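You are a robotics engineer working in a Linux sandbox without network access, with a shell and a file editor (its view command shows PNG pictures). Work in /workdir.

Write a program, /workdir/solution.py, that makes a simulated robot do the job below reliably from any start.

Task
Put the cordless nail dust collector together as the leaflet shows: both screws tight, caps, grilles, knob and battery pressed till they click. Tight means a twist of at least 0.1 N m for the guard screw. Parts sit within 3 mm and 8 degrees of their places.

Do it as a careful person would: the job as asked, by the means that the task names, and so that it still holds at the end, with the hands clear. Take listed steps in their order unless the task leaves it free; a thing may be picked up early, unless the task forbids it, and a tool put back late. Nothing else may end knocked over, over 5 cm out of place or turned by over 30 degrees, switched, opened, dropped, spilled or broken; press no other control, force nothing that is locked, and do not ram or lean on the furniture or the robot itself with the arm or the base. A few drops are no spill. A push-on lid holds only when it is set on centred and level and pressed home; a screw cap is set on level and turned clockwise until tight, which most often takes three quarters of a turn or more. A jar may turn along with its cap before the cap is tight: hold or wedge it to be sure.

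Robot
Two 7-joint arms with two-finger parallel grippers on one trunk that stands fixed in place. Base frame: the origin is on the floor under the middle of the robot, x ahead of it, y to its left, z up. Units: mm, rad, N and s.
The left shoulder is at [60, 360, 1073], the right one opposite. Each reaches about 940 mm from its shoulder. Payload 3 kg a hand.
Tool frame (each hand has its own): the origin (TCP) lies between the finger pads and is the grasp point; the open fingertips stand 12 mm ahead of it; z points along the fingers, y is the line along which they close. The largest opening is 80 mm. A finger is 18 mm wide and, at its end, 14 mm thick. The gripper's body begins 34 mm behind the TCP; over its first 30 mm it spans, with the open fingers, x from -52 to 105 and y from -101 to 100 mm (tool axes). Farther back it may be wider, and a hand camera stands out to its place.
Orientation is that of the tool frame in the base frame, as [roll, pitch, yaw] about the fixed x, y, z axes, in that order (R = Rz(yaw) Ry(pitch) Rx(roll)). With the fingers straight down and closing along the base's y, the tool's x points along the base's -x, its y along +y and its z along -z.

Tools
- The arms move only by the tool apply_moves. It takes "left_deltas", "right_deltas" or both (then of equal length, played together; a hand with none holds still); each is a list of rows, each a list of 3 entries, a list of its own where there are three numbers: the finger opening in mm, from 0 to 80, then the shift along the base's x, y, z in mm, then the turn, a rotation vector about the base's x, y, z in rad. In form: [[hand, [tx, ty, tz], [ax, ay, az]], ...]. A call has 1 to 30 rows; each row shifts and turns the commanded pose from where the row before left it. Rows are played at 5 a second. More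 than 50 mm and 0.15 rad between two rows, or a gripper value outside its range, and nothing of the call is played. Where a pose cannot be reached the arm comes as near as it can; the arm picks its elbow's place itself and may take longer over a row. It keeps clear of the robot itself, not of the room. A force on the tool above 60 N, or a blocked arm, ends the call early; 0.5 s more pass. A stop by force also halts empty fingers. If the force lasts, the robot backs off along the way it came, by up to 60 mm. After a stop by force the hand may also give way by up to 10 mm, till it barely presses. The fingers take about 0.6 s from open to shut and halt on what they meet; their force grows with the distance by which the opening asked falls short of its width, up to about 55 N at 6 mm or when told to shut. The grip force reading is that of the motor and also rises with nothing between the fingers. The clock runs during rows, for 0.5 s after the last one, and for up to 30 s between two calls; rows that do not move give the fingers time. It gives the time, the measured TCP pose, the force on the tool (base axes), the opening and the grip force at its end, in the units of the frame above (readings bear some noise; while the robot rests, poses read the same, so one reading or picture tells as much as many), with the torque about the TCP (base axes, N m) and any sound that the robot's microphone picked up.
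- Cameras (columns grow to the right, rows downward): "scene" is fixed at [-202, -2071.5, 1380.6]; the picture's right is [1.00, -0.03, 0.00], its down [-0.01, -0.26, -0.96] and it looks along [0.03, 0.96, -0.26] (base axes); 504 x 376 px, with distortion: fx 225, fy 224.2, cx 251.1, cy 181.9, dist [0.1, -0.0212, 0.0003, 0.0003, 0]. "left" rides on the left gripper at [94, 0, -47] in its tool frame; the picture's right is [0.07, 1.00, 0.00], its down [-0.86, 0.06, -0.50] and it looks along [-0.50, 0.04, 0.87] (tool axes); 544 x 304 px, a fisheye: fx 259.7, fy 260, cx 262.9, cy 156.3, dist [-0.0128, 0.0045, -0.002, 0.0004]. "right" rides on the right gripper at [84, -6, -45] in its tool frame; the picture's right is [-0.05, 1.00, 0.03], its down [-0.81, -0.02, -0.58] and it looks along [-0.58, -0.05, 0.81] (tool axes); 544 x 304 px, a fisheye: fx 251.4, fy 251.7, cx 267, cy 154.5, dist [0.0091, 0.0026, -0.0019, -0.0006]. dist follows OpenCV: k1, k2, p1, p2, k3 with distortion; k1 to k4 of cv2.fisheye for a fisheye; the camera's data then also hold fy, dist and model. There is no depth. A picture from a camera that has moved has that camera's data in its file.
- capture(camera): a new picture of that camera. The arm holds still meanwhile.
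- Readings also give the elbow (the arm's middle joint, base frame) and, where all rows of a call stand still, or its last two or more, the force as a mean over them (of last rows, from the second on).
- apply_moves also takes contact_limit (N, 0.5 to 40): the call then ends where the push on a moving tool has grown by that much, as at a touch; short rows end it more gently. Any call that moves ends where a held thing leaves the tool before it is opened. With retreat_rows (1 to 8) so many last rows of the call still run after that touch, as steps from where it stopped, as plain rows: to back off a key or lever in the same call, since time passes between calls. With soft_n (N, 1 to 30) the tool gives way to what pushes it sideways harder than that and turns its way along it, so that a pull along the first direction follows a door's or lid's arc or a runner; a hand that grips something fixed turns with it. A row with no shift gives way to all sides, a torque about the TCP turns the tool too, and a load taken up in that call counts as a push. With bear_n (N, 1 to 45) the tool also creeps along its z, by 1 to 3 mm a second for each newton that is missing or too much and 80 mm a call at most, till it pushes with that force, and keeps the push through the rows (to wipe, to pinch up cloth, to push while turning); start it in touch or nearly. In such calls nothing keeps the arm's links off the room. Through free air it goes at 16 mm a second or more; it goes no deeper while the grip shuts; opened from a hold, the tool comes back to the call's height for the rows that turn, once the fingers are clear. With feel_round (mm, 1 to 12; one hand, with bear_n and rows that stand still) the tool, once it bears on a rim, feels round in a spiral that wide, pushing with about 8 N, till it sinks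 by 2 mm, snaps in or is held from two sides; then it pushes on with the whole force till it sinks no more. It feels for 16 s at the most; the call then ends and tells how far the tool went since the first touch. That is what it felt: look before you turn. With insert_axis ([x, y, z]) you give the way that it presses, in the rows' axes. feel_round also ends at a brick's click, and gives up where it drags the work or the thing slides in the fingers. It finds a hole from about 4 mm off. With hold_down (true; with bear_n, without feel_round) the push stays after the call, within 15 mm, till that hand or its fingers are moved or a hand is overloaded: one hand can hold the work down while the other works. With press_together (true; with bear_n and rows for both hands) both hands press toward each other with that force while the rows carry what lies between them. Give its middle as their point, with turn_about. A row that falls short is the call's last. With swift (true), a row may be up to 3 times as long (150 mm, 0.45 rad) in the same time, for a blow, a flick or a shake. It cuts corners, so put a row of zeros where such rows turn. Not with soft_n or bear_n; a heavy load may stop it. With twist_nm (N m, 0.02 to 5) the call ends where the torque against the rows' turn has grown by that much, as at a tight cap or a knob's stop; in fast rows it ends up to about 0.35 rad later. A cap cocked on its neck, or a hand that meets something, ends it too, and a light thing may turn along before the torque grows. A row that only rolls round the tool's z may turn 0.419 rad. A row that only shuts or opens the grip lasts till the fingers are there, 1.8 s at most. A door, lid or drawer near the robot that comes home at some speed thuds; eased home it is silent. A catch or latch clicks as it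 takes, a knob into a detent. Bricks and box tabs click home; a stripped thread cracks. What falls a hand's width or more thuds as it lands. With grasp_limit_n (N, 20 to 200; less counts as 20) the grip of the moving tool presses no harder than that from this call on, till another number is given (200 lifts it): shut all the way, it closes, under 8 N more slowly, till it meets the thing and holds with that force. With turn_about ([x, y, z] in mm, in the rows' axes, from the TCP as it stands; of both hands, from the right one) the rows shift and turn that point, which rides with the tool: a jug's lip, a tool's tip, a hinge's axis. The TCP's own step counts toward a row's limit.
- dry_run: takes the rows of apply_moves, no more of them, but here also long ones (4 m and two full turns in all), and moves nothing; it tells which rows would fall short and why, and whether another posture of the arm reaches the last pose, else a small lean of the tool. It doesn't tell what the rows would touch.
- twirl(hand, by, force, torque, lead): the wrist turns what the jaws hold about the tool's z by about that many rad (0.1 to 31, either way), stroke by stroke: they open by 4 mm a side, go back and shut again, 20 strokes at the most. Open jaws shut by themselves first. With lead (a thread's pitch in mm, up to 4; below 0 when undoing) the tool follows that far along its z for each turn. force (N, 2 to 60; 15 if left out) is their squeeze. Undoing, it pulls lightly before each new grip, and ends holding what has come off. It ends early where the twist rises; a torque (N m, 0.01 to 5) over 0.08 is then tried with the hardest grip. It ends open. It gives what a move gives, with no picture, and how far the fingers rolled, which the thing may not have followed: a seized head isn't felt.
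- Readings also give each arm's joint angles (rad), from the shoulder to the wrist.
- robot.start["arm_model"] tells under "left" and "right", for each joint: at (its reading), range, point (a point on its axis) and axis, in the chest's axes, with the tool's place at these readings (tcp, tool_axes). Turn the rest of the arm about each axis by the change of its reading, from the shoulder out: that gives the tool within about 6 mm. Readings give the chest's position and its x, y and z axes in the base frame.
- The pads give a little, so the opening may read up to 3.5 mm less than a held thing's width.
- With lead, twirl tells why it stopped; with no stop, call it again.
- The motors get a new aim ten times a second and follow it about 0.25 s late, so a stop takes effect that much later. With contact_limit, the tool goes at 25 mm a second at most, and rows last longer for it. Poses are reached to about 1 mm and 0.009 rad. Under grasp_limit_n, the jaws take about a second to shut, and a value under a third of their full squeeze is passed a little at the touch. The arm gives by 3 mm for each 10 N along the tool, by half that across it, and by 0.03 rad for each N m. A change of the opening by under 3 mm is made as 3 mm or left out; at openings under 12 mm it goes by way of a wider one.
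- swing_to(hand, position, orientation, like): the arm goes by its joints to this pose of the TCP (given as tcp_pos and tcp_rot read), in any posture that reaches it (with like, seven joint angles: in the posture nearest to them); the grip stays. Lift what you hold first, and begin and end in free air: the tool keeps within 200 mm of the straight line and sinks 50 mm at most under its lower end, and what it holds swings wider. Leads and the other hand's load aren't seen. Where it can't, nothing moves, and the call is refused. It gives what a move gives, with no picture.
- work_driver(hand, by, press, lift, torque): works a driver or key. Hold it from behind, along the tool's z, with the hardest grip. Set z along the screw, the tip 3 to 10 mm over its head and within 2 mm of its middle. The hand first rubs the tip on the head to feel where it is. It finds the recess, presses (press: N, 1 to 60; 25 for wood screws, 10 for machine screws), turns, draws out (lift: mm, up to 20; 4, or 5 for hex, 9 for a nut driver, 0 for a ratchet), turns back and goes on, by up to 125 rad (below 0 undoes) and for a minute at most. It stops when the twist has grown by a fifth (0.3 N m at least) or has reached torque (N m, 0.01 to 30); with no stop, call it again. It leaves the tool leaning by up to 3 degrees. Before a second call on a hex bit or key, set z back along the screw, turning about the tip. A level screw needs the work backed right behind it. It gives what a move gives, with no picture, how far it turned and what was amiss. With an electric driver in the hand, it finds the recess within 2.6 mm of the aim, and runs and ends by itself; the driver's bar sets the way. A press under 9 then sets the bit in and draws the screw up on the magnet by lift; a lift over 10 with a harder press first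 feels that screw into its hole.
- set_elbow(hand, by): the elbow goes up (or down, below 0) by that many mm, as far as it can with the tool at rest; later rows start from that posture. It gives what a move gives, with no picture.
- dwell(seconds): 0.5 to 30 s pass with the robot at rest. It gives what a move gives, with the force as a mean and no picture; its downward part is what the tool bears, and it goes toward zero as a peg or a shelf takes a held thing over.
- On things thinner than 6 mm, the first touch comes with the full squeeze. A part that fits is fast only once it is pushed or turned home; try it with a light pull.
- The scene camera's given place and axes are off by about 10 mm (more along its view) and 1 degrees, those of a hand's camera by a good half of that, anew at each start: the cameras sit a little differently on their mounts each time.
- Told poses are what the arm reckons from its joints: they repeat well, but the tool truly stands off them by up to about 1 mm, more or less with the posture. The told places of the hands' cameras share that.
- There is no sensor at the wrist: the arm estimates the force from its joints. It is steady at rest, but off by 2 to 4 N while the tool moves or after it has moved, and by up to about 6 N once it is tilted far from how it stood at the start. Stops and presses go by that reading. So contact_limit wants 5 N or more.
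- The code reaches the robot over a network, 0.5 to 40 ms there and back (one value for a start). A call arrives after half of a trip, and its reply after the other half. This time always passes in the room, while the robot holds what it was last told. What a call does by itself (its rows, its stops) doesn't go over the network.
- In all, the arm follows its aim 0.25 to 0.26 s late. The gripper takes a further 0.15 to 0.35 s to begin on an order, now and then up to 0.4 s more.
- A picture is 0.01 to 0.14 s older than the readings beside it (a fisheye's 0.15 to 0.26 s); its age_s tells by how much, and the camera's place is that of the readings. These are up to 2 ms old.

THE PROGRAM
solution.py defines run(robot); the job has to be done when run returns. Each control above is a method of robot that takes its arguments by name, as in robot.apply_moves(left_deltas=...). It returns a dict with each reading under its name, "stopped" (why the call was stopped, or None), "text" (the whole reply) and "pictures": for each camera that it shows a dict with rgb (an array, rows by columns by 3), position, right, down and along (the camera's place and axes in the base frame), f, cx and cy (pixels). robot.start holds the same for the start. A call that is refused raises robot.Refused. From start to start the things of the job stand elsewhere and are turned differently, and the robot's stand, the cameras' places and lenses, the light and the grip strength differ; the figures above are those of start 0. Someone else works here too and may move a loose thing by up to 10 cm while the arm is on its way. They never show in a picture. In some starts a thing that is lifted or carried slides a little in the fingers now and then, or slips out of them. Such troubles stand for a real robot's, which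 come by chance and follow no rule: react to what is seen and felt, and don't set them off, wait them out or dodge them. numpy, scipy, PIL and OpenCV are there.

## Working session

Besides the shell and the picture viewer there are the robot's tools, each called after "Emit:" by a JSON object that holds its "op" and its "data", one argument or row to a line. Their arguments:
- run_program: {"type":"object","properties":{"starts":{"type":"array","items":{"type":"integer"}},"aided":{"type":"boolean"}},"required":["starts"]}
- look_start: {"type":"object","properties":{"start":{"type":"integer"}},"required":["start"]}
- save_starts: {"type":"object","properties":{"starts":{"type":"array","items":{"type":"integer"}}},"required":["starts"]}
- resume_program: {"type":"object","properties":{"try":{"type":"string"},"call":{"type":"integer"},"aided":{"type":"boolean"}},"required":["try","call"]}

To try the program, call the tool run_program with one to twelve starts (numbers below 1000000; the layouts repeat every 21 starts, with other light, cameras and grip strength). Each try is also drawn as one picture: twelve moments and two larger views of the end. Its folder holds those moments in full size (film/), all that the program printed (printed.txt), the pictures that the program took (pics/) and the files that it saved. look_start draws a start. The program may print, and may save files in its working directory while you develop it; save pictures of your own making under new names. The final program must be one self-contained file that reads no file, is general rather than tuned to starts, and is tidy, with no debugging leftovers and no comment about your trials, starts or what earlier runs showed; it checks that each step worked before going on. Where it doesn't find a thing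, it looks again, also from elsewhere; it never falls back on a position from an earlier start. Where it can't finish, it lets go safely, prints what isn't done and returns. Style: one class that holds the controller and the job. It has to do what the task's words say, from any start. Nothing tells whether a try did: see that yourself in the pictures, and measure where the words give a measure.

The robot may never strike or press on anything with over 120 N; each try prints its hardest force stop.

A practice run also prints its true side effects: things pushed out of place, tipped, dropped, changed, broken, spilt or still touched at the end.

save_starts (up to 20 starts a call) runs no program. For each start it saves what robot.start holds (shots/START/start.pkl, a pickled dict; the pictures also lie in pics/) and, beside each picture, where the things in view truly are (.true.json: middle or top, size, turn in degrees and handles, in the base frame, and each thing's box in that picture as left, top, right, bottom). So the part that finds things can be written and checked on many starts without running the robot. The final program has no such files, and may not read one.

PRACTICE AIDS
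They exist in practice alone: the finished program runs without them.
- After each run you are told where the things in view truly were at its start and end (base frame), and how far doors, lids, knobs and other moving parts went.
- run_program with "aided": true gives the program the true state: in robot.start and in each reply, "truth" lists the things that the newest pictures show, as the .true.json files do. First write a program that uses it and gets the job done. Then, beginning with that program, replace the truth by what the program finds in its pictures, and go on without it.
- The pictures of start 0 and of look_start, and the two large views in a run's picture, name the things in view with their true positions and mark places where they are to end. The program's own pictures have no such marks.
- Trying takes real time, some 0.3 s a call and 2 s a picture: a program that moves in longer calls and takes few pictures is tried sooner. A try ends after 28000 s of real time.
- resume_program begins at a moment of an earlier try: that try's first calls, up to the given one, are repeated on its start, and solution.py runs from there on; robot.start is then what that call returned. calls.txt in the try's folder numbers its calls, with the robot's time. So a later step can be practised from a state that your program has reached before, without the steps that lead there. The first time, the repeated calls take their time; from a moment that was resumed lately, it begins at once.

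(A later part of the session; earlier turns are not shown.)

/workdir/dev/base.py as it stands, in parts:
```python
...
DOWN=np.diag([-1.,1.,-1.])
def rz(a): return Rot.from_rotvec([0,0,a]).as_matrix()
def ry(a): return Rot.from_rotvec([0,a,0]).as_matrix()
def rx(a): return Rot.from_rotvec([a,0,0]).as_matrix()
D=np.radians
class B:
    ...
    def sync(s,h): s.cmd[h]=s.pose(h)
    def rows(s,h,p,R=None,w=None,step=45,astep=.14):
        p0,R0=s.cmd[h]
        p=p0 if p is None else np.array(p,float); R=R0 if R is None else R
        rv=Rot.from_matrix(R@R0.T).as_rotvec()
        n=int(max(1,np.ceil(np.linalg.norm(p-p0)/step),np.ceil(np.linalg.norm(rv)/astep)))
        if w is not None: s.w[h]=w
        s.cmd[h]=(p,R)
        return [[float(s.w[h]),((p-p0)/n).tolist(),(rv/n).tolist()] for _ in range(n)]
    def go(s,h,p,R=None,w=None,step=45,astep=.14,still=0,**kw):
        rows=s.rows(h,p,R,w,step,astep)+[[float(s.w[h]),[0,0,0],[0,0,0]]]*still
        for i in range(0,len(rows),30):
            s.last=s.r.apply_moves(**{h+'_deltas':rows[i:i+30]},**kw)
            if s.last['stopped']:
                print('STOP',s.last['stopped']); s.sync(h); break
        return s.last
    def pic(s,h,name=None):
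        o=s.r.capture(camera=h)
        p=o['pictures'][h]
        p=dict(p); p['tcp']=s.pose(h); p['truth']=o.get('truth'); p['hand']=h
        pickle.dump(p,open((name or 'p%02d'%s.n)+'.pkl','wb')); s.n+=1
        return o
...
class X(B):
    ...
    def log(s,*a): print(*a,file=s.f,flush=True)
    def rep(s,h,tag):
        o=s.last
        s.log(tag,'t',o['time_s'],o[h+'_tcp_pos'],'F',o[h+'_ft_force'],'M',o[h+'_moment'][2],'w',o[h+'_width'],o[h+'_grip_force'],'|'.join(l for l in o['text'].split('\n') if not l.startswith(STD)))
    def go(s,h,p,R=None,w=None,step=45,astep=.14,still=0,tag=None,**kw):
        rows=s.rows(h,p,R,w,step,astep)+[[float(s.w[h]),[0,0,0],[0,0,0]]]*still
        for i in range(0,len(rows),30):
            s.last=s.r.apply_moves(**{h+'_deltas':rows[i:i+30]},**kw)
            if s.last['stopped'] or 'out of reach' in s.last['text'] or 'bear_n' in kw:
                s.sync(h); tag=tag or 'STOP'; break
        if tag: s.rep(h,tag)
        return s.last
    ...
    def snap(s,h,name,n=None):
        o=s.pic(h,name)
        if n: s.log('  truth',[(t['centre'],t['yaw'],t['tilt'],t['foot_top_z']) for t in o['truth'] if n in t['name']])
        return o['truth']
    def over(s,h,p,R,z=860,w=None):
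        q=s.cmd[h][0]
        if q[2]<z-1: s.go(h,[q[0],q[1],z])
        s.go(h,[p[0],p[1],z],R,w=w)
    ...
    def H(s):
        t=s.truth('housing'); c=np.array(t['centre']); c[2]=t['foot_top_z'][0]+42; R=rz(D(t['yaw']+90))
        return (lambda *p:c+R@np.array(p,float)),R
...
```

View /workdir/v/a.png

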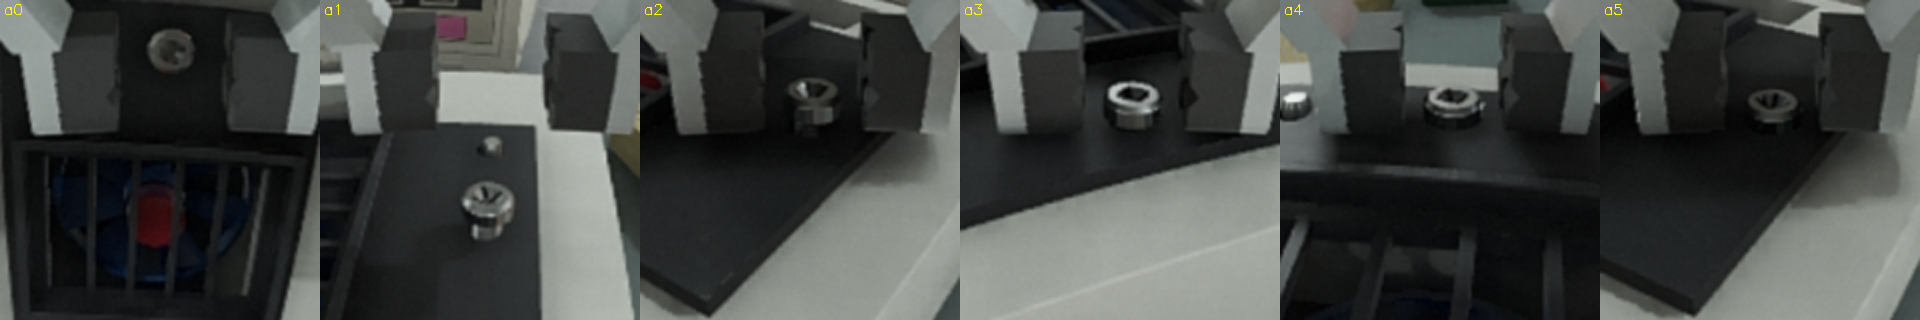

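```bash
cd /workdir; ls -l --time-style=full-iso runs/008_start18/{solution.py,wheelright0.pkl,capright0.pkl,guard0.pkl,s1.pkl,film.png} | awk '{print $7,$9}'
cat dev/base.py > solution.py; cat >> solution.py <<'E'
def run(robot):
    b=X(robot); h='right'; Z=np.array([0,0,1.]); O=[0,0,0]
    def mv(rows,tag,**k):
        t=time.time(); b.last=robot.apply_moves(right_deltas=rows,**k); b.rep(h,tag+' %.1f'%(time.time()-t))
    mv([[19,O,[0,0,.4]]]*6,'back')
    for i in range(9):
        mv([[0,O,O]]+[[0,O,[0,0,-.4]]]*10+[[0,O,O]]*2,'turn',grasp_limit_n=20)
        mv([[17,O,O]]+[[17,O,[0,0,.4]]]*10+[[17,[0,0,-.55],O]],'back')
        if i%4==0: b.snap(h,'a%d'%i,'guard screw')
    mv([[0,O,O]]*3,'grip',grasp_limit_n=20)
    for i in range(12):
        mv([[0,O,[0,0,-.1]]]*3+[[0,O,O]]*2,'slow'); b.log([(t['centre'],t['yaw']) for t in b.last['truth'] if 'guard screw' in t['name']][:1])
    mv([[17,O,O]]*3,'open')
    mv([[17,O,[0,0,.4]]]*8,'back')
    mv([[17,O,[0,0,-.1]]]*3+[[17,O,O]]*2,'free')
    mv([[0,O,O]]*3,'grip',grasp_limit_n=200)
    for i in range(6):
        mv([[0,O,[0,0,-.1]]]*3+[[0,O,O]]*2,'slow'); b.log([(t['centre'],t['yaw']) for t in b.last['truth'] if 'guard screw' in t['name']][:1])
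    mv([[17,O,O]]*3,'open')
E
```

```text
14:20:23.926027340 runs/008_start18/capright0.pkl
00:00:00.000000000 runs/008_start18/film.png
14:22:33.197575104 runs/008_start18/guard0.pkl
14:24:21.045444436 runs/008_start18/s1.pkl
14:18:03.695609418 runs/008_start18/solution.py
14:18:22.414741902 runs/008_start18/wheelright0.pkl
```

Emit:
{"op": "resume_program", "data": {
  "try": "012_start18",
  "call": 147,
  "aided": true
}}

```text
start 18: the program ran to its end; ended at 348 s after 46 calls; force stops 0; side effects: dx guard is still touched; picture: runs/013_start18/film.png
truly, at the start (base frame, mm): fan guard middle [839.0, 240.0, 739.0], turned 74.0 degrees; fan wheel middle [715.0, 333.0, 736.0], turned 141.0 degrees; filter cartridge middle [792.0, -238.0, 737.0], turned 113.0 degrees; fan wheel middle [564.0, 14.0, 736.0], turned 104.0 degrees; filter cartridge middle [787.0, -325.0, 737.0], turned 88.0 degrees; wrist rest middle [632.0, 262.0, 746.0], turned 86.0 degrees; hub cap middle [593.0, -107.0, 732.0], turned 128.0 degrees; filter grille middle [810.0, -431.0, 733.0], turned -13.0 degrees; hub cap middle [584.0, 313.0, 732.0], turned 154.0 degrees; filter grille middle [647.0, -455.0, 733.0], turned 10.0 degrees; speed knob middle [650.0, -343.0, 735.0], turned 99.0 degrees; battery pack middle [721.0, -377.0, 737.0], turned -76.0 degrees; cross screwdriver middle [579.0, -336.0, 743.0], turned -94.0 degrees; dust collector housing middle [720.0, -55.0, 754.0], turned -94.0 degrees; dust collector board middle [715.0, -55.0, 729.0], turned -94.0 degrees
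truly, at the end (base frame, mm): fan guard middle [723.0, -55.0, 781.0], turned 86.0 degrees; fan wheel middle [727.0, -15.0, 748.0], turned 141.0 degrees; filter cartridge middle [792.0, -238.0, 737.0], turned 113.0 degrees; fan wheel middle [720.0, -96.0, 748.0], turned 109.0 degrees; filter cartridge middle [787.0, -325.0, 737.0], turned 88.0 degrees; wrist rest middle [632.0, 262.0, 746.0], turned 86.0 degrees; hub cap middle [720.0, -96.0, 763.0], turned 127.0 degrees; guard screw middle [716.0, -149.0, 770.0], turned -94.0 degrees; filter grille middle [810.0, -431.0, 733.0], turned -13.0 degrees; hub cap middle [727.0, -15.0, 764.0], turned 155.0 degrees; guard screw middle [876.0, -340.0, 720.0], turned 42.0 degrees; filter grille middle [647.0, -455.0, 733.0], turned 10.0 degrees; speed knob middle [650.0, -343.0, 735.0], turned 99.0 degrees; battery pack middle [721.0, -377.0, 737.0], turned -76.0 degrees; dust collector housing middle [718.0, -55.0, 754.0], turned -94.0 degrees; dust collector board middle [715.0, -55.0, 729.0], turned -94.0 degrees
```

```bash
cd /workdir; cd $(ls -d runs/* | tail -1); pwd; sed 's/left_mean force: [^|]*|//; s/right_mean force: [^|]*//; s/; the commanded.*//' log.txt | awk '/^\[/{printf " %s",$0;next}{printf "\n%s",$0}'
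```

```text
/workdir/runs/013_start18

back 1.6 t 244.6 [716.9, -149.3, 791.0] F [2.6, 1.0, -2.1] M -0.12 w 19.7 0.1 
turn 15.2 t 248.3 [716.2, -146.7, 790.6] F [-0.3, 4.3, -0.4] M -0.24 w 9.7 18.3 
back 5.5 t 251.9 [716.6, -148.5, 790.4] F [0.8, 0.1, -0.7] M -0.05 w 16.7 0.0 
  truth [([716.0, -149.0, 775.0], 60.0, 0, [768.0, 783.0])]
turn 16.1 t 255.7 [716.5, -147.7, 789.7] F [0.2, 1.3, 0.1] M -0.05 w 9.7 20.8 
back 3.7 t 258.8 [716.6, -148.3, 790.2] F [2.2, 0.9, -0.1] M -0.05 w 16.7 0.0 
turn 14.1 t 262.7 [716.4, -147.1, 789.5] F [-1.3, 4.6, -1.1] M -0.17 w 9.7 20.3 
back 6.0 t 266.4 [716.8, -148.9, 789.4] F [1.9, 1.0, 0.5] M -0.19 w 16.7 0.0 
turn 16.5 t 270.2 [716.3, -147.1, 788.9] F [-0.1, 2.1, -1.8] M -0.03 w 9.7 19.4 
back 6.7 t 273.9 [716.9, -148.8, 788.7] F [-0.4, 1.0, 0.2] M -0.18 w 16.7 0.0 
turn 16.0 t 277.8 [716.2, -147.1, 788.1] F [-1.6, 3.2, -0.6] M -0.17 w 10.0 20.7 
back 4.1 t 281.0 [717.4, -149.8, 787.8] F [0.5, 1.6, -1.1] M -0.11 w 17.0 0.1 
  truth [([716.0, -149.0, 773.0], -135.0, 0, [765.0, 780.0])]
turn 17.2 t 285.1 [716.0, -146.7, 787.2] F [1.4, 5.2, -1.8] M -0.08 w 10.0 20.6 
back 6.1 t 288.9 [716.3, -148.3, 787.9] F [2.4, 1.1, 0.8] M -0.19 w 17.0 0.0 
turn 14.2 t 292.6 [716.3, -147.2, 786.9] F [-0.7, 3.9, -0.5] M -0.23 w 9.7 20.1 
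back 5.5 t 296.1 [716.4, -149.1, 786.5] F [1.4, -0.3, -0.2] M -0.28 w 16.7 0.1 
turn 21.0 t 299.9 [716.0, -147.6, 786.4] F [-0.8, 4.0, -1.6] M -0.19 w 9.7 20.5 
back 11.9 t 303.6 [716.8, -148.6, 786.2] F [2.4, 1.4, 1.4] M -0.1 w 16.7 0.1 
turn 27.9 t 307.3 [715.9, -147.6, 786.1] F [-1.5, 3.9, -0.8] M -0.17 w 9.7 20.3 
back 10.7 t 310.9 [717.1, -149.1, 786.4] F [1.9, 0.1, -0.2] M -0.1 w 16.7 0.0 
  truth [([716.0, -149.0, 770.0], 26.0, 0, [763.0, 778.0])]
grip 8.9 t 312.6 [716.8, -149.2, 786.3] F [-0.3, -1.0, 0.4] M -0.17 w 9.7 21.0 
slow 11.0 t 314.1 [716.6, -149.7, 786.2] F [-0.7, -1.5, 0.9] M 0.06 w 9.7 20.6  [([716.0, -149.0, 770.0], 8.0)]
slow 10.9 t 315.7 [716.2, -149.8, 786.2] F [1.6, -1.7, 2.3] M -0.11 w 9.7 20.8  [([716.0, -149.0, 770.0], -9.0)]
slow 11.6 t 317.2 [715.9, -149.7, 786.2] F [-3.8, -0.7, 4.6] M -0.16 w 9.7 21.1  [([716.0, -149.0, 770.0], -26.0)]
slow 11.3 t 318.7 [715.5, -149.5, 786.2] F [-3.0, -2.5, 4.6] M -0.19 w 9.7 20.7  [([716.0, -149.0, 770.0], -43.0)]
slow 10.8 t 320.2 [715.1, -149.4, 786.5] F [-1.7, -2.9, 2.4] M -0.04 w 9.7 20.5  [([716.0, -149.0, 770.0], -59.0)]
slow 9.5 t 321.8 [715.3, -148.9, 786.5] F [-3.3, -2.9, 5.7] M -0.05 w 9.7 21.4  [([716.0, -149.0, 770.0], -73.0)]
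slow 9.9 t 323.3 [715.8, -148.1, 786.2] F [-0.9, -0.2, 2.2] M -0.12 w 9.7 20.8  [([716.0, -149.0, 770.0], -79.0)]
slow 9.7 t 324.8 [716.8, -148.1, 786.2] F [0.3, 2.9, 2.3] M -0.13 w 9.7 20.5  [([716.0, -149.0, 770.0], -81.0)]
slow 9.0 t 326.3 [717.0, -148.4, 786.2] F [2.5, 0.4, 2.8] M -0.08 w 9.7 20.9  [([716.0, -149.0, 770.0], -83.0)]
slow 9.3 t 327.9 [717.2, -149.2, 786.1] F [3.8, 1.6, 1.6] M -0.03 w 9.7 20.7  [([716.0, -149.0, 770.0], -85.0)]
slow 9.5 t 329.4 [716.9, -149.6, 786.1] F [-0.1, -1.8, 0.8] M -0.05 w 9.7 21.1  [([716.0, -149.0, 770.0], -87.0)]
slow 9.8 t 330.9 [716.3, -149.4, 786.3] F [0.3, -2.5, 1.5] M -0.04 w 9.7 21.8  [([716.0, -149.0, 770.0], -87.0)]
open 9.2 t 332.4 [716.5, -148.4, 786.1] F [0.4, -1.2, 2.7] M -0.03 w 16.7 0.0 
back 8.5 t 334.6 [716.7, -148.3, 786.2] F [2.9, 2.3, 2.4] M -0.3 w 16.5 0.0 
free 6.9 t 336.1 [717.2, -148.8, 786.3] F [1.5, -1.1, 2.3] M -0.09 w 16.7 0.1 
grip 7.4 t 337.6 [716.2, -149.0, 786.3] F [-1.8, -0.6, 3.1] M -0.1 w 9.5 37.7 
slow 9.4 t 339.1 [716.0, -148.8, 786.2] F [-2.1, -1.8, 3.3] M -0.03 w 9.5 37.9  [([716.0, -149.0, 770.0], -89.0)]
slow 9.5 t 340.6 [715.8, -148.5, 786.2] F [-0.4, 1.9, 1.9] M -0.03 w 9.5 38.1  [([716.0, -149.0, 770.0], -90.0)]
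slow 8.9 t 342.2 [716.2, -148.1, 786.2] F [-1.8, 3.3, 3.3] M 0.03 w 9.7 37.7  [([716.0, -149.0, 770.0], -91.0)]
slow 8.6 t 343.7 [716.2, -148.3, 786.2] F [-1.8, 4.7, 2.5] M -0.05 w 9.5 38.4  [([716.0, -149.0, 770.0], -92.0)]
slow 8.9 t 345.2 [716.3, -148.4, 786.2] F [-0.2, 2.3, 2.2] M -0.03 w 9.5 38.3  [([716.0, -149.0, 770.0], -93.0)]
slow 8.9 t 346.8 [716.8, -148.4, 786.2] F [1.0, 0.9, 1.2] M -0.12 w 9.7 38.1  [([716.0, -149.0, 770.0], -94.0)]
open 6.4 t 348.1 [716.9, -148.3, 786.2] F [1.5, 1.4, 0.4] M -0.06 w 16.5 0.2 
```

```bash
cd /workdir; tail -1 runs/013_start18/calls.txt; cat dev/base.py > solution.py; cat >> solution.py <<'E'
def run(robot):
    b=X(robot); h='right'; Z=np.array([0,0,1.]); O=[0,0,0]
    def mv(rows,tag=None,**k):
        t=time.time(); b.last=robot.apply_moves(right_deltas=rows,**k)
        if tag: b.rep(h,tag+' %.1f yaw %.2f'%(time.time()-t,b.last['right_tcp_rot'][2]))
    mv([[17,[0,0,.8],O]],'up')
    for tq in(.05,.1,.15): mv([[17,O,[0,0,-.06]]]*6,'free %.2f'%tq,twist_nm=tq)
    mv([[17,O,[0,0,.4]]]*6)
    for g,ts in((20,(.1,.15,.2,.3)),(200,(.15,.2,.3,.4,.5))):
        mv([[0,O,O]],'grip',grasp_limit_n=g)
        for tq in ts:
            mv([[0,O,[0,0,-.06]]]*6,'g%d %.2f'%(g,tq),twist_nm=tq); b.log([(t['centre'],t['yaw']) for t in b.last['truth'] if 'guard screw' in t['name'] or 'housing' in t['name']][::2])
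        mv([[17,O,O]]+[[17,O,[0,0,.4]]]*2)
E
```

```text
193 348.1 s apply_moves
```

Emit:
{"op": "resume_program", "data": {
  "try": "013_start18",
  "call": 193,
  "aided": true
}}

```text
start 18: the program ran to its end; ended at 376 s after 18 calls; force stops 0; side effects: the hand isn't clear of dx guard; picture: runs/014_start18/film.png
truly, at the start (base frame, mm): fan guard middle [839.0, 240.0, 739.0], turned 74.0 degrees; fan wheel middle [715.0, 333.0, 736.0], turned 141.0 degrees; filter cartridge middle [792.0, -238.0, 737.0], turned 113.0 degrees; fan wheel middle [564.0, 14.0, 736.0], turned 104.0 degrees; filter cartridge middle [787.0, -325.0, 737.0], turned 88.0 degrees; wrist rest middle [632.0, 262.0, 746.0], turned 86.0 degrees; hub cap middle [593.0, -107.0, 732.0], turned 128.0 degrees; filter grille middle [810.0, -431.0, 733.0], turned -13.0 degrees; hub cap middle [584.0, 313.0, 732.0], turned 154.0 degrees; filter grille middle [647.0, -455.0, 733.0], turned 10.0 degrees; speed knob middle [650.0, -343.0, 735.0], turned 99.0 degrees; battery pack middle [721.0, -377.0, 737.0], turned -76.0 degrees; cross screwdriver middle [579.0, -336.0, 743.0], turned -94.0 degrees; dust collector housing middle [720.0, -55.0, 754.0], turned -94.0 degrees; dust collector board middle [715.0, -55.0, 729.0], turned -94.0 degrees
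truly, at the end (base frame, mm): fan guard middle [723.0, -55.0, 781.0], turned 86.0 degrees; fan wheel middle [727.0, -15.0, 748.0], turned 141.0 degrees; filter cartridge middle [792.0, -238.0, 737.0], turned 113.0 degrees; filter cartridge middle [787.0, -325.0, 737.0], turned 88.0 degrees; wrist rest middle [632.0, 262.0, 746.0], turned 86.0 degrees; guard screw middle [716.0, -149.0, 770.0], turned -95.0 degrees; filter grille middle [810.0, -431.0, 733.0], turned -13.0 degrees; hub cap middle [727.0, -15.0, 764.0], turned 155.0 degrees; guard screw middle [876.0, -340.0, 720.0], turned 42.0 degrees; filter grille middle [647.0, -455.0, 733.0], turned 10.0 degrees; speed knob middle [650.0, -343.0, 735.0], turned 99.0 degrees; battery pack middle [721.0, -377.0, 737.0], turned -76.0 degrees; dust collector housing middle [718.0, -55.0, 754.0], turned -94.0 degrees; dust collector board middle [715.0, -55.0, 729.0], turned -94.0 degrees; cross screwdriver middle [579.0, -336.0, 743.0], turned -94.0 degrees; dust collector leaflet middle [1032.0, 18.0, 848.0], turned -101.0 degrees
```

```bash
cd /workdir; cd $(ls -d runs/* | tail -1); pwd; sed 's/left_mean force: [^|]*|//; s/right_mean force: [^|]*//; s/; the commanded.*//' log.txt | awk '/^\[/{printf " %s",$0;next}{printf "\n%s",$0}'; tail -1 calls.txt
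```

```text
/workdir/runs/014_start18

up 3.3 yaw 3.04 t 348.8 [717.0, -148.3, 786.2] F [2.0, 0.8, -2.2] M -0.09 w 16.5 0.0 
free 0.05 5.5 yaw 2.82 t 350.6 [717.0, -149.1, 786.2] F [1.0, 0.8, -0.8] M -0.12 w 16.5 0.0 stopped in row 5 (right hand): the torque grew by the amount asked
free 0.10 2.7 yaw 2.62 t 352.1 [717.3, -149.6, 786.5] F [1.1, 1.5, -1.6] M -0.06 w 16.5 0.1 stopped in row 5 (right hand): the torque grew by the amount asked
free 0.15 2.2 yaw 2.26 t 353.8 [717.6, -149.6, 786.2] F [1.6, 1.5, 0.6] M -0.26 w 16.5 0.1 
grip 5.3 yaw -1.63 t 357.0 [716.0, -149.4, 786.3] F [-1.0, 1.2, -0.1] M -0.12 w 10.0 19.7 
g20 0.10 3.3 yaw -1.65 t 357.9 [715.9, -149.6, 786.3] F [2.9, 1.0, 0.4] M -0.1 w 10.0 19.8 stopped in row 2 (right hand): the torque grew by the amount asked [([716.0, -149.0, 770.0], -94.0), ([718.0, -55.0, 754.0], -94.0)]
g20 0.15 13.7 yaw -2.01 t 360.8 [715.5, -149.3, 786.2] F [1.3, 0.6, -1.1] M -0.02 w 9.7 18.8 stopped in row 6 (right hand): the torque grew by the amount asked [([716.0, -149.0, 770.0], -94.0), ([718.0, -55.0, 754.0], -94.0)]
g20 0.20 7.6 yaw -2.37 t 362.5 [715.6, -148.6, 786.3] F [4.1, 1.0, -1.5] M -0.02 w 10.0 19.8  [([716.0, -149.0, 770.0], -94.0), ([718.0, -55.0, 754.0], -94.0)]
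g20 0.30 6.8 yaw -2.73 t 364.2 [715.2, -148.5, 786.3] F [-0.8, 2.0, -0.2] M 0.02 w 9.7 19.4  [([716.0, -149.0, 770.0], -94.0), ([718.0, -55.0, 754.0], -94.0)]
grip 4.8 yaw -1.93 t 367.0 [715.7, -149.5, 786.5] F [0.9, 2.3, 0.6] M -0.2 w 9.5 38.0 
g200 0.15 3.4 yaw -1.96 t 367.9 [715.6, -149.6, 786.5] F [2.1, 1.7, -1.4] M -0.21 w 9.5 37.3 stopped in row 2 (right hand): the torque grew by the amount asked [([716.0, -149.0, 770.0], -94.0), ([718.0, -55.0, 754.0], -94.0)]
g200 0.20 3.3 yaw -1.99 t 368.8 [715.5, -149.7, 787.0] F [0.9, 0.3, 0.4] M -0.05 w 8.9 38.0 stopped in row 2 (right hand): the torque grew by the amount asked [([716.0, -149.0, 770.0], -94.0), ([718.0, -55.0, 754.0], -94.0)]
g200 0.30 8.5 yaw -2.34 t 371.3 [715.6, -149.3, 787.2] F [2.0, 2.1, 1.5] M 0.1 w 9.2 38.4  [([716.0, -149.0, 770.0], -94.0), ([718.0, -55.0, 754.0], -94.0)]
g200 0.40 5.8 yaw -2.70 t 373.1 [715.2, -149.1, 787.3] F [1.5, 1.9, 0.7] M -0.07 w 9.2 37.7  [([716.0, -149.0, 770.0], -95.0), ([718.0, -55.0, 754.0], -94.0)]
g200 0.50 6.2 yaw -3.06 t 374.8 [715.2, -148.8, 787.3] F [5.0, 5.5, 2.0] M -0.01 w 9.2 37.9  [([716.0, -149.0, 770.0], -95.0), ([718.0, -55.0, 754.0], -94.0)]211 376.3 s apply_moves
```

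```bash
cd /workdir; cat dev/base.py > solution.py; cat >> solution.py <<'E'
def run(robot):
    b=X(robot); h='right'; Z=np.array([0,0,1.]); O=[0,0,0]
    def mv(rows,tag=None,**k):
        t=time.time(); b.last=o=robot.apply_moves(right_deltas=rows,**k)
        if tag: b.log(tag,o['right_tcp_pos'][2],o['right_ft_force'],o['right_width'],o['right_grip_force'],o['stopped'] or '')
    for i in range(4):
        o=robot.dwell(seconds=2); b.log(o['right_moment'],o['right_ft_force'],[k for k in o if 'mean' in k])
    for g in(20,200):
        mv([[0,O,O]]*2,'grip',grasp_limit_n=g)
        for i in range(8):
            mv([[0,[0,0,-1.5],O]],'g%d cmd %.1f'%(g,-1.5*(i+1)))
        mv([[0,[0,0,3],O]]*3+[[17,O,O],[17,[0,0,3],O]],'open')
E
```

```text
(no output)
```

Emit:
{"op": "resume_program", "data": {
  "try": "012_start18",
  "call": 147,
  "aided": true
}}

```text
start 18: the program ran to its end; ended at 271 s after 24 calls; force stops 0; side effects: the hand isn't clear of dx guard; picture: runs/015_start18/film.png
truly, at the start (base frame, mm): fan guard middle [839.0, 240.0, 739.0], turned 74.0 degrees; fan wheel middle [715.0, 333.0, 736.0], turned 141.0 degrees; filter cartridge middle [792.0, -238.0, 737.0], turned 113.0 degrees; fan wheel middle [564.0, 14.0, 736.0], turned 104.0 degrees; filter cartridge middle [787.0, -325.0, 737.0], turned 88.0 degrees; wrist rest middle [632.0, 262.0, 746.0], turned 86.0 degrees; hub cap middle [593.0, -107.0, 732.0], turned 128.0 degrees; filter grille middle [810.0, -431.0, 733.0], turned -13.0 degrees; hub cap middle [584.0, 313.0, 732.0], turned 154.0 degrees; filter grille middle [647.0, -455.0, 733.0], turned 10.0 degrees; speed knob middle [650.0, -343.0, 735.0], turned 99.0 degrees; battery pack middle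 [721.0, -377.0, 737.0], turned -76.0 degrees; cross screwdriver middle [579.0, -336.0, 743.0], turned -94.0 degrees; dust collector housing middle [720.0, -55.0, 754.0], turned -94.0 degrees; dust collector board middle [715.0, -55.0, 729.0], turned -94.0 degrees
truly, at the end (base frame, mm): fan guard middle [724.0, -55.0, 781.0], turned 86.0 degrees; fan wheel middle [727.0, -14.0, 748.0], turned 141.0 degrees; filter cartridge middle [792.0, -238.0, 737.0], turned 113.0 degrees; fan wheel middle [721.0, -96.0, 748.0], turned 110.0 degrees; filter cartridge middle [787.0, -325.0, 737.0], turned 88.0 degrees; wrist rest middle [632.0, 262.0, 746.0], turned 86.0 degrees; hub cap middle [720.0, -96.0, 763.0], turned 127.0 degrees; guard screw middle [717.0, -149.0, 776.0], turned -72.0 degrees; filter grille middle [810.0, -431.0, 733.0], turned -13.0 degrees; hub cap middle [727.0, -14.0, 764.0], turned 155.0 degrees; guard screw middle [876.0, -340.0, 720.0], turned 42.0 degrees; filter grille middle [647.0, -455.0, 733.0], turned 10.0 degrees; speed knob middle [650.0, -343.0, 735.0], turned 99.0 degrees; battery pack middle [721.0, -377.0, 737.0], turned -76.0 degrees; dust collector housing middle [718.0, -55.0, 754.0], turned -94.0 degrees; dust collector board middle [715.0, -55.0, 729.0], turned -94.0 degrees
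```

```bash
cd /workdir; cd $(ls -d runs/* | tail -1); pwd; cat log.txt
```

```text
/workdir/runs/015_start18
[0.03, 0.23, 0.01] [2.1, -0.3, -0.8] ['left_mean force', 'right_mean force']
[0.03, 0.2, 0.0] [1.9, -0.3, -0.6] ['left_mean force', 'right_mean force']
[0.01, 0.23, 0.01] [2.2, -0.3, -0.9] ['left_mean force', 'right_mean force']
[0.01, 0.2, 0.02] [1.9, -0.2, -0.7] ['left_mean force', 'right_mean force']
grip 791.2 [2.9, 1.8, -1.0] 9.7 19.6 
g20 cmd -1.5 791.2 [1.1, 1.3, 2.2] 9.7 19.7 
g20 cmd -3.0 791.2 [0.1, 0.9, 4.3] 9.7 19.6 
g20 cmd -4.5 791.2 [-1.9, 0.3, 8.1] 9.7 20.0 
g20 cmd -6.0 791.1 [-2.8, -0.2, 10.0] 9.7 19.3 
g20 cmd -7.5 790.3 [-3.3, -0.6, 12.2] 9.7 19.8 
g20 cmd -9.0 789.8 [-4.6, -0.6, 14.0] 9.7 18.9 
g20 cmd -10.5 789.8 [-5.8, -1.3, 16.0] 9.7 19.2 
g20 cmd -12.0 790.0 [-7.6, -1.9, 19.6] 9.7 19.5 
open 790.9 [2.2, 1.0, -0.1] 16.7 0.2 
grip 791.2 [1.9, 3.5, 0.0] 9.5 38.0 
g200 cmd -1.5 791.2 [1.6, 3.6, 1.8] 9.5 38.2 
g200 cmd -3.0 791.2 [0.0, 2.9, 5.4] 9.5 38.0 
g200 cmd -4.5 791.2 [-1.3, 2.7, 7.6] 9.5 37.7 
g200 cmd -6.0 791.2 [-3.1, 1.7, 11.2] 9.5 38.0 
g200 cmd -7.5 791.2 [-4.1, 1.6, 13.2] 9.5 37.9 
g200 cmd -9.0 791.1 [-5.6, 0.9, 16.5] 9.5 37.4 
g200 cmd -10.5 791.1 [-6.8, 0.4, 18.5] 9.5 38.4 
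g200 cmd -12.0 791.0 [-9.0, -0.4, 22.4] 9.5 38.4 
open 790.6 [-0.5, 1.3, -1.1] 17.6 0.0 
```

```bash
cd /workdir
cat dev/base.py > solution.py; cat >> solution.py <<'E'
def run(robot):
    b=X(robot); H,RH=b.H(); Z=np.array([0,0,1.]); O=[0,0,0]; t0=time.time()
    S={'left':np.array([60,360,1073.]),'right':np.array([60,-360,1073.])}
    def clip(h,p,R):
        p=np.array(p,float)
        for i in range(100):
            d=p-207*R[:,2]-S[h]; a=d@R[:,2]
            if np.hypot(a,np.sqrt(d@d-a*a)-88)<700: break
            p[:2]-=3*d[:2]/np.linalg.norm(d[:2])
        return p
    def both(pl,Rl,pr,Rr):
        a=b.rows('left',clip('left',pl,Rl),Rl); c=b.rows('right',clip('right',pr,Rr),Rr); n=max(len(a),len(c))+1
        pad=lambda r:r+[[80,O,O]]*(n-len(r))
        b.last=robot.apply_moves(left_deltas=pad(a),right_deltas=pad(c))
        if b.last['stopped'] or 'reach' in b.last['text']: b.rep('left','both'); b.sync('left'); b.sync('right')
    def look(tgt,yaw,pitch,dist,roll=0):
        R=RH@rz(D(yaw))@rx(D(roll))@ry(D(pitch))@DOWN
        return H(*tgt)-R@(np.array([88,0,-44])+dist*np.array([-.56,0,.83])),R
    both([560,190,1060],DOWN,[560,-190,1060],DOWN); b.pic('left','o_l'); b.pic('right','o_r')
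    for k,(x,y,pit) in enumerate(((-110,-150,12),(25,-150,5),(25,-380,5),(-110,-380,12))):
        R=RH@ry(D(pit))@DOWN
        both(H(x,y+530,180),R,H(x,y,180),R); b.pic('left','s%d_l'%k); b.pic('right','s%d_r'%k)
    for k,a in enumerate(((25,-5,230,0),(-20,-25,210,0),(-95,-5,230,0),(-45,10,230,-15))):
        both(*look((-20,30,0),*a),[480,-450,1000],DOWN); b.pic('left','c%d_l'%k)
    both([480,400,1000],DOWN,[480,-450,1000],DOWN)
    for k,a in enumerate(((-60,0,220,0),(10,-25,200,0),(15,15,200,0),(100,0,220,0))):
        both([480,400,1000],DOWN,*look((0,0,0),*a)); b.pic('right','c%d_r'%k)
    b.log('real',time.time()-t0,'sim',b.last['time_s'])
    h='right'; p=H(-45,-205,-42+12.7+9); b.over(h,p,RH@rz(D(90))@DOWN,z=H(0,0,60)[2],w=32); b.go(h,p,contact_limit=6,tag='down')
    if not b.last['stopped']:
        b.go(h,None,w=0,still=2,tag='grip')
        for i in range(14):
            b.last=o=robot.apply_moves(right_deltas=[[0,[0,0,-2.],O]]); b.log(o['right_tcp_pos'][2],o['right_ft_force'][2])
            if o['right_tcp_pos'][2]<p[2]-3 or o['right_ft_force'][2]>48: break
    b.log('real',time.time()-t0,'sim',b.last['time_s'])
E
```

```text
(no output)
```

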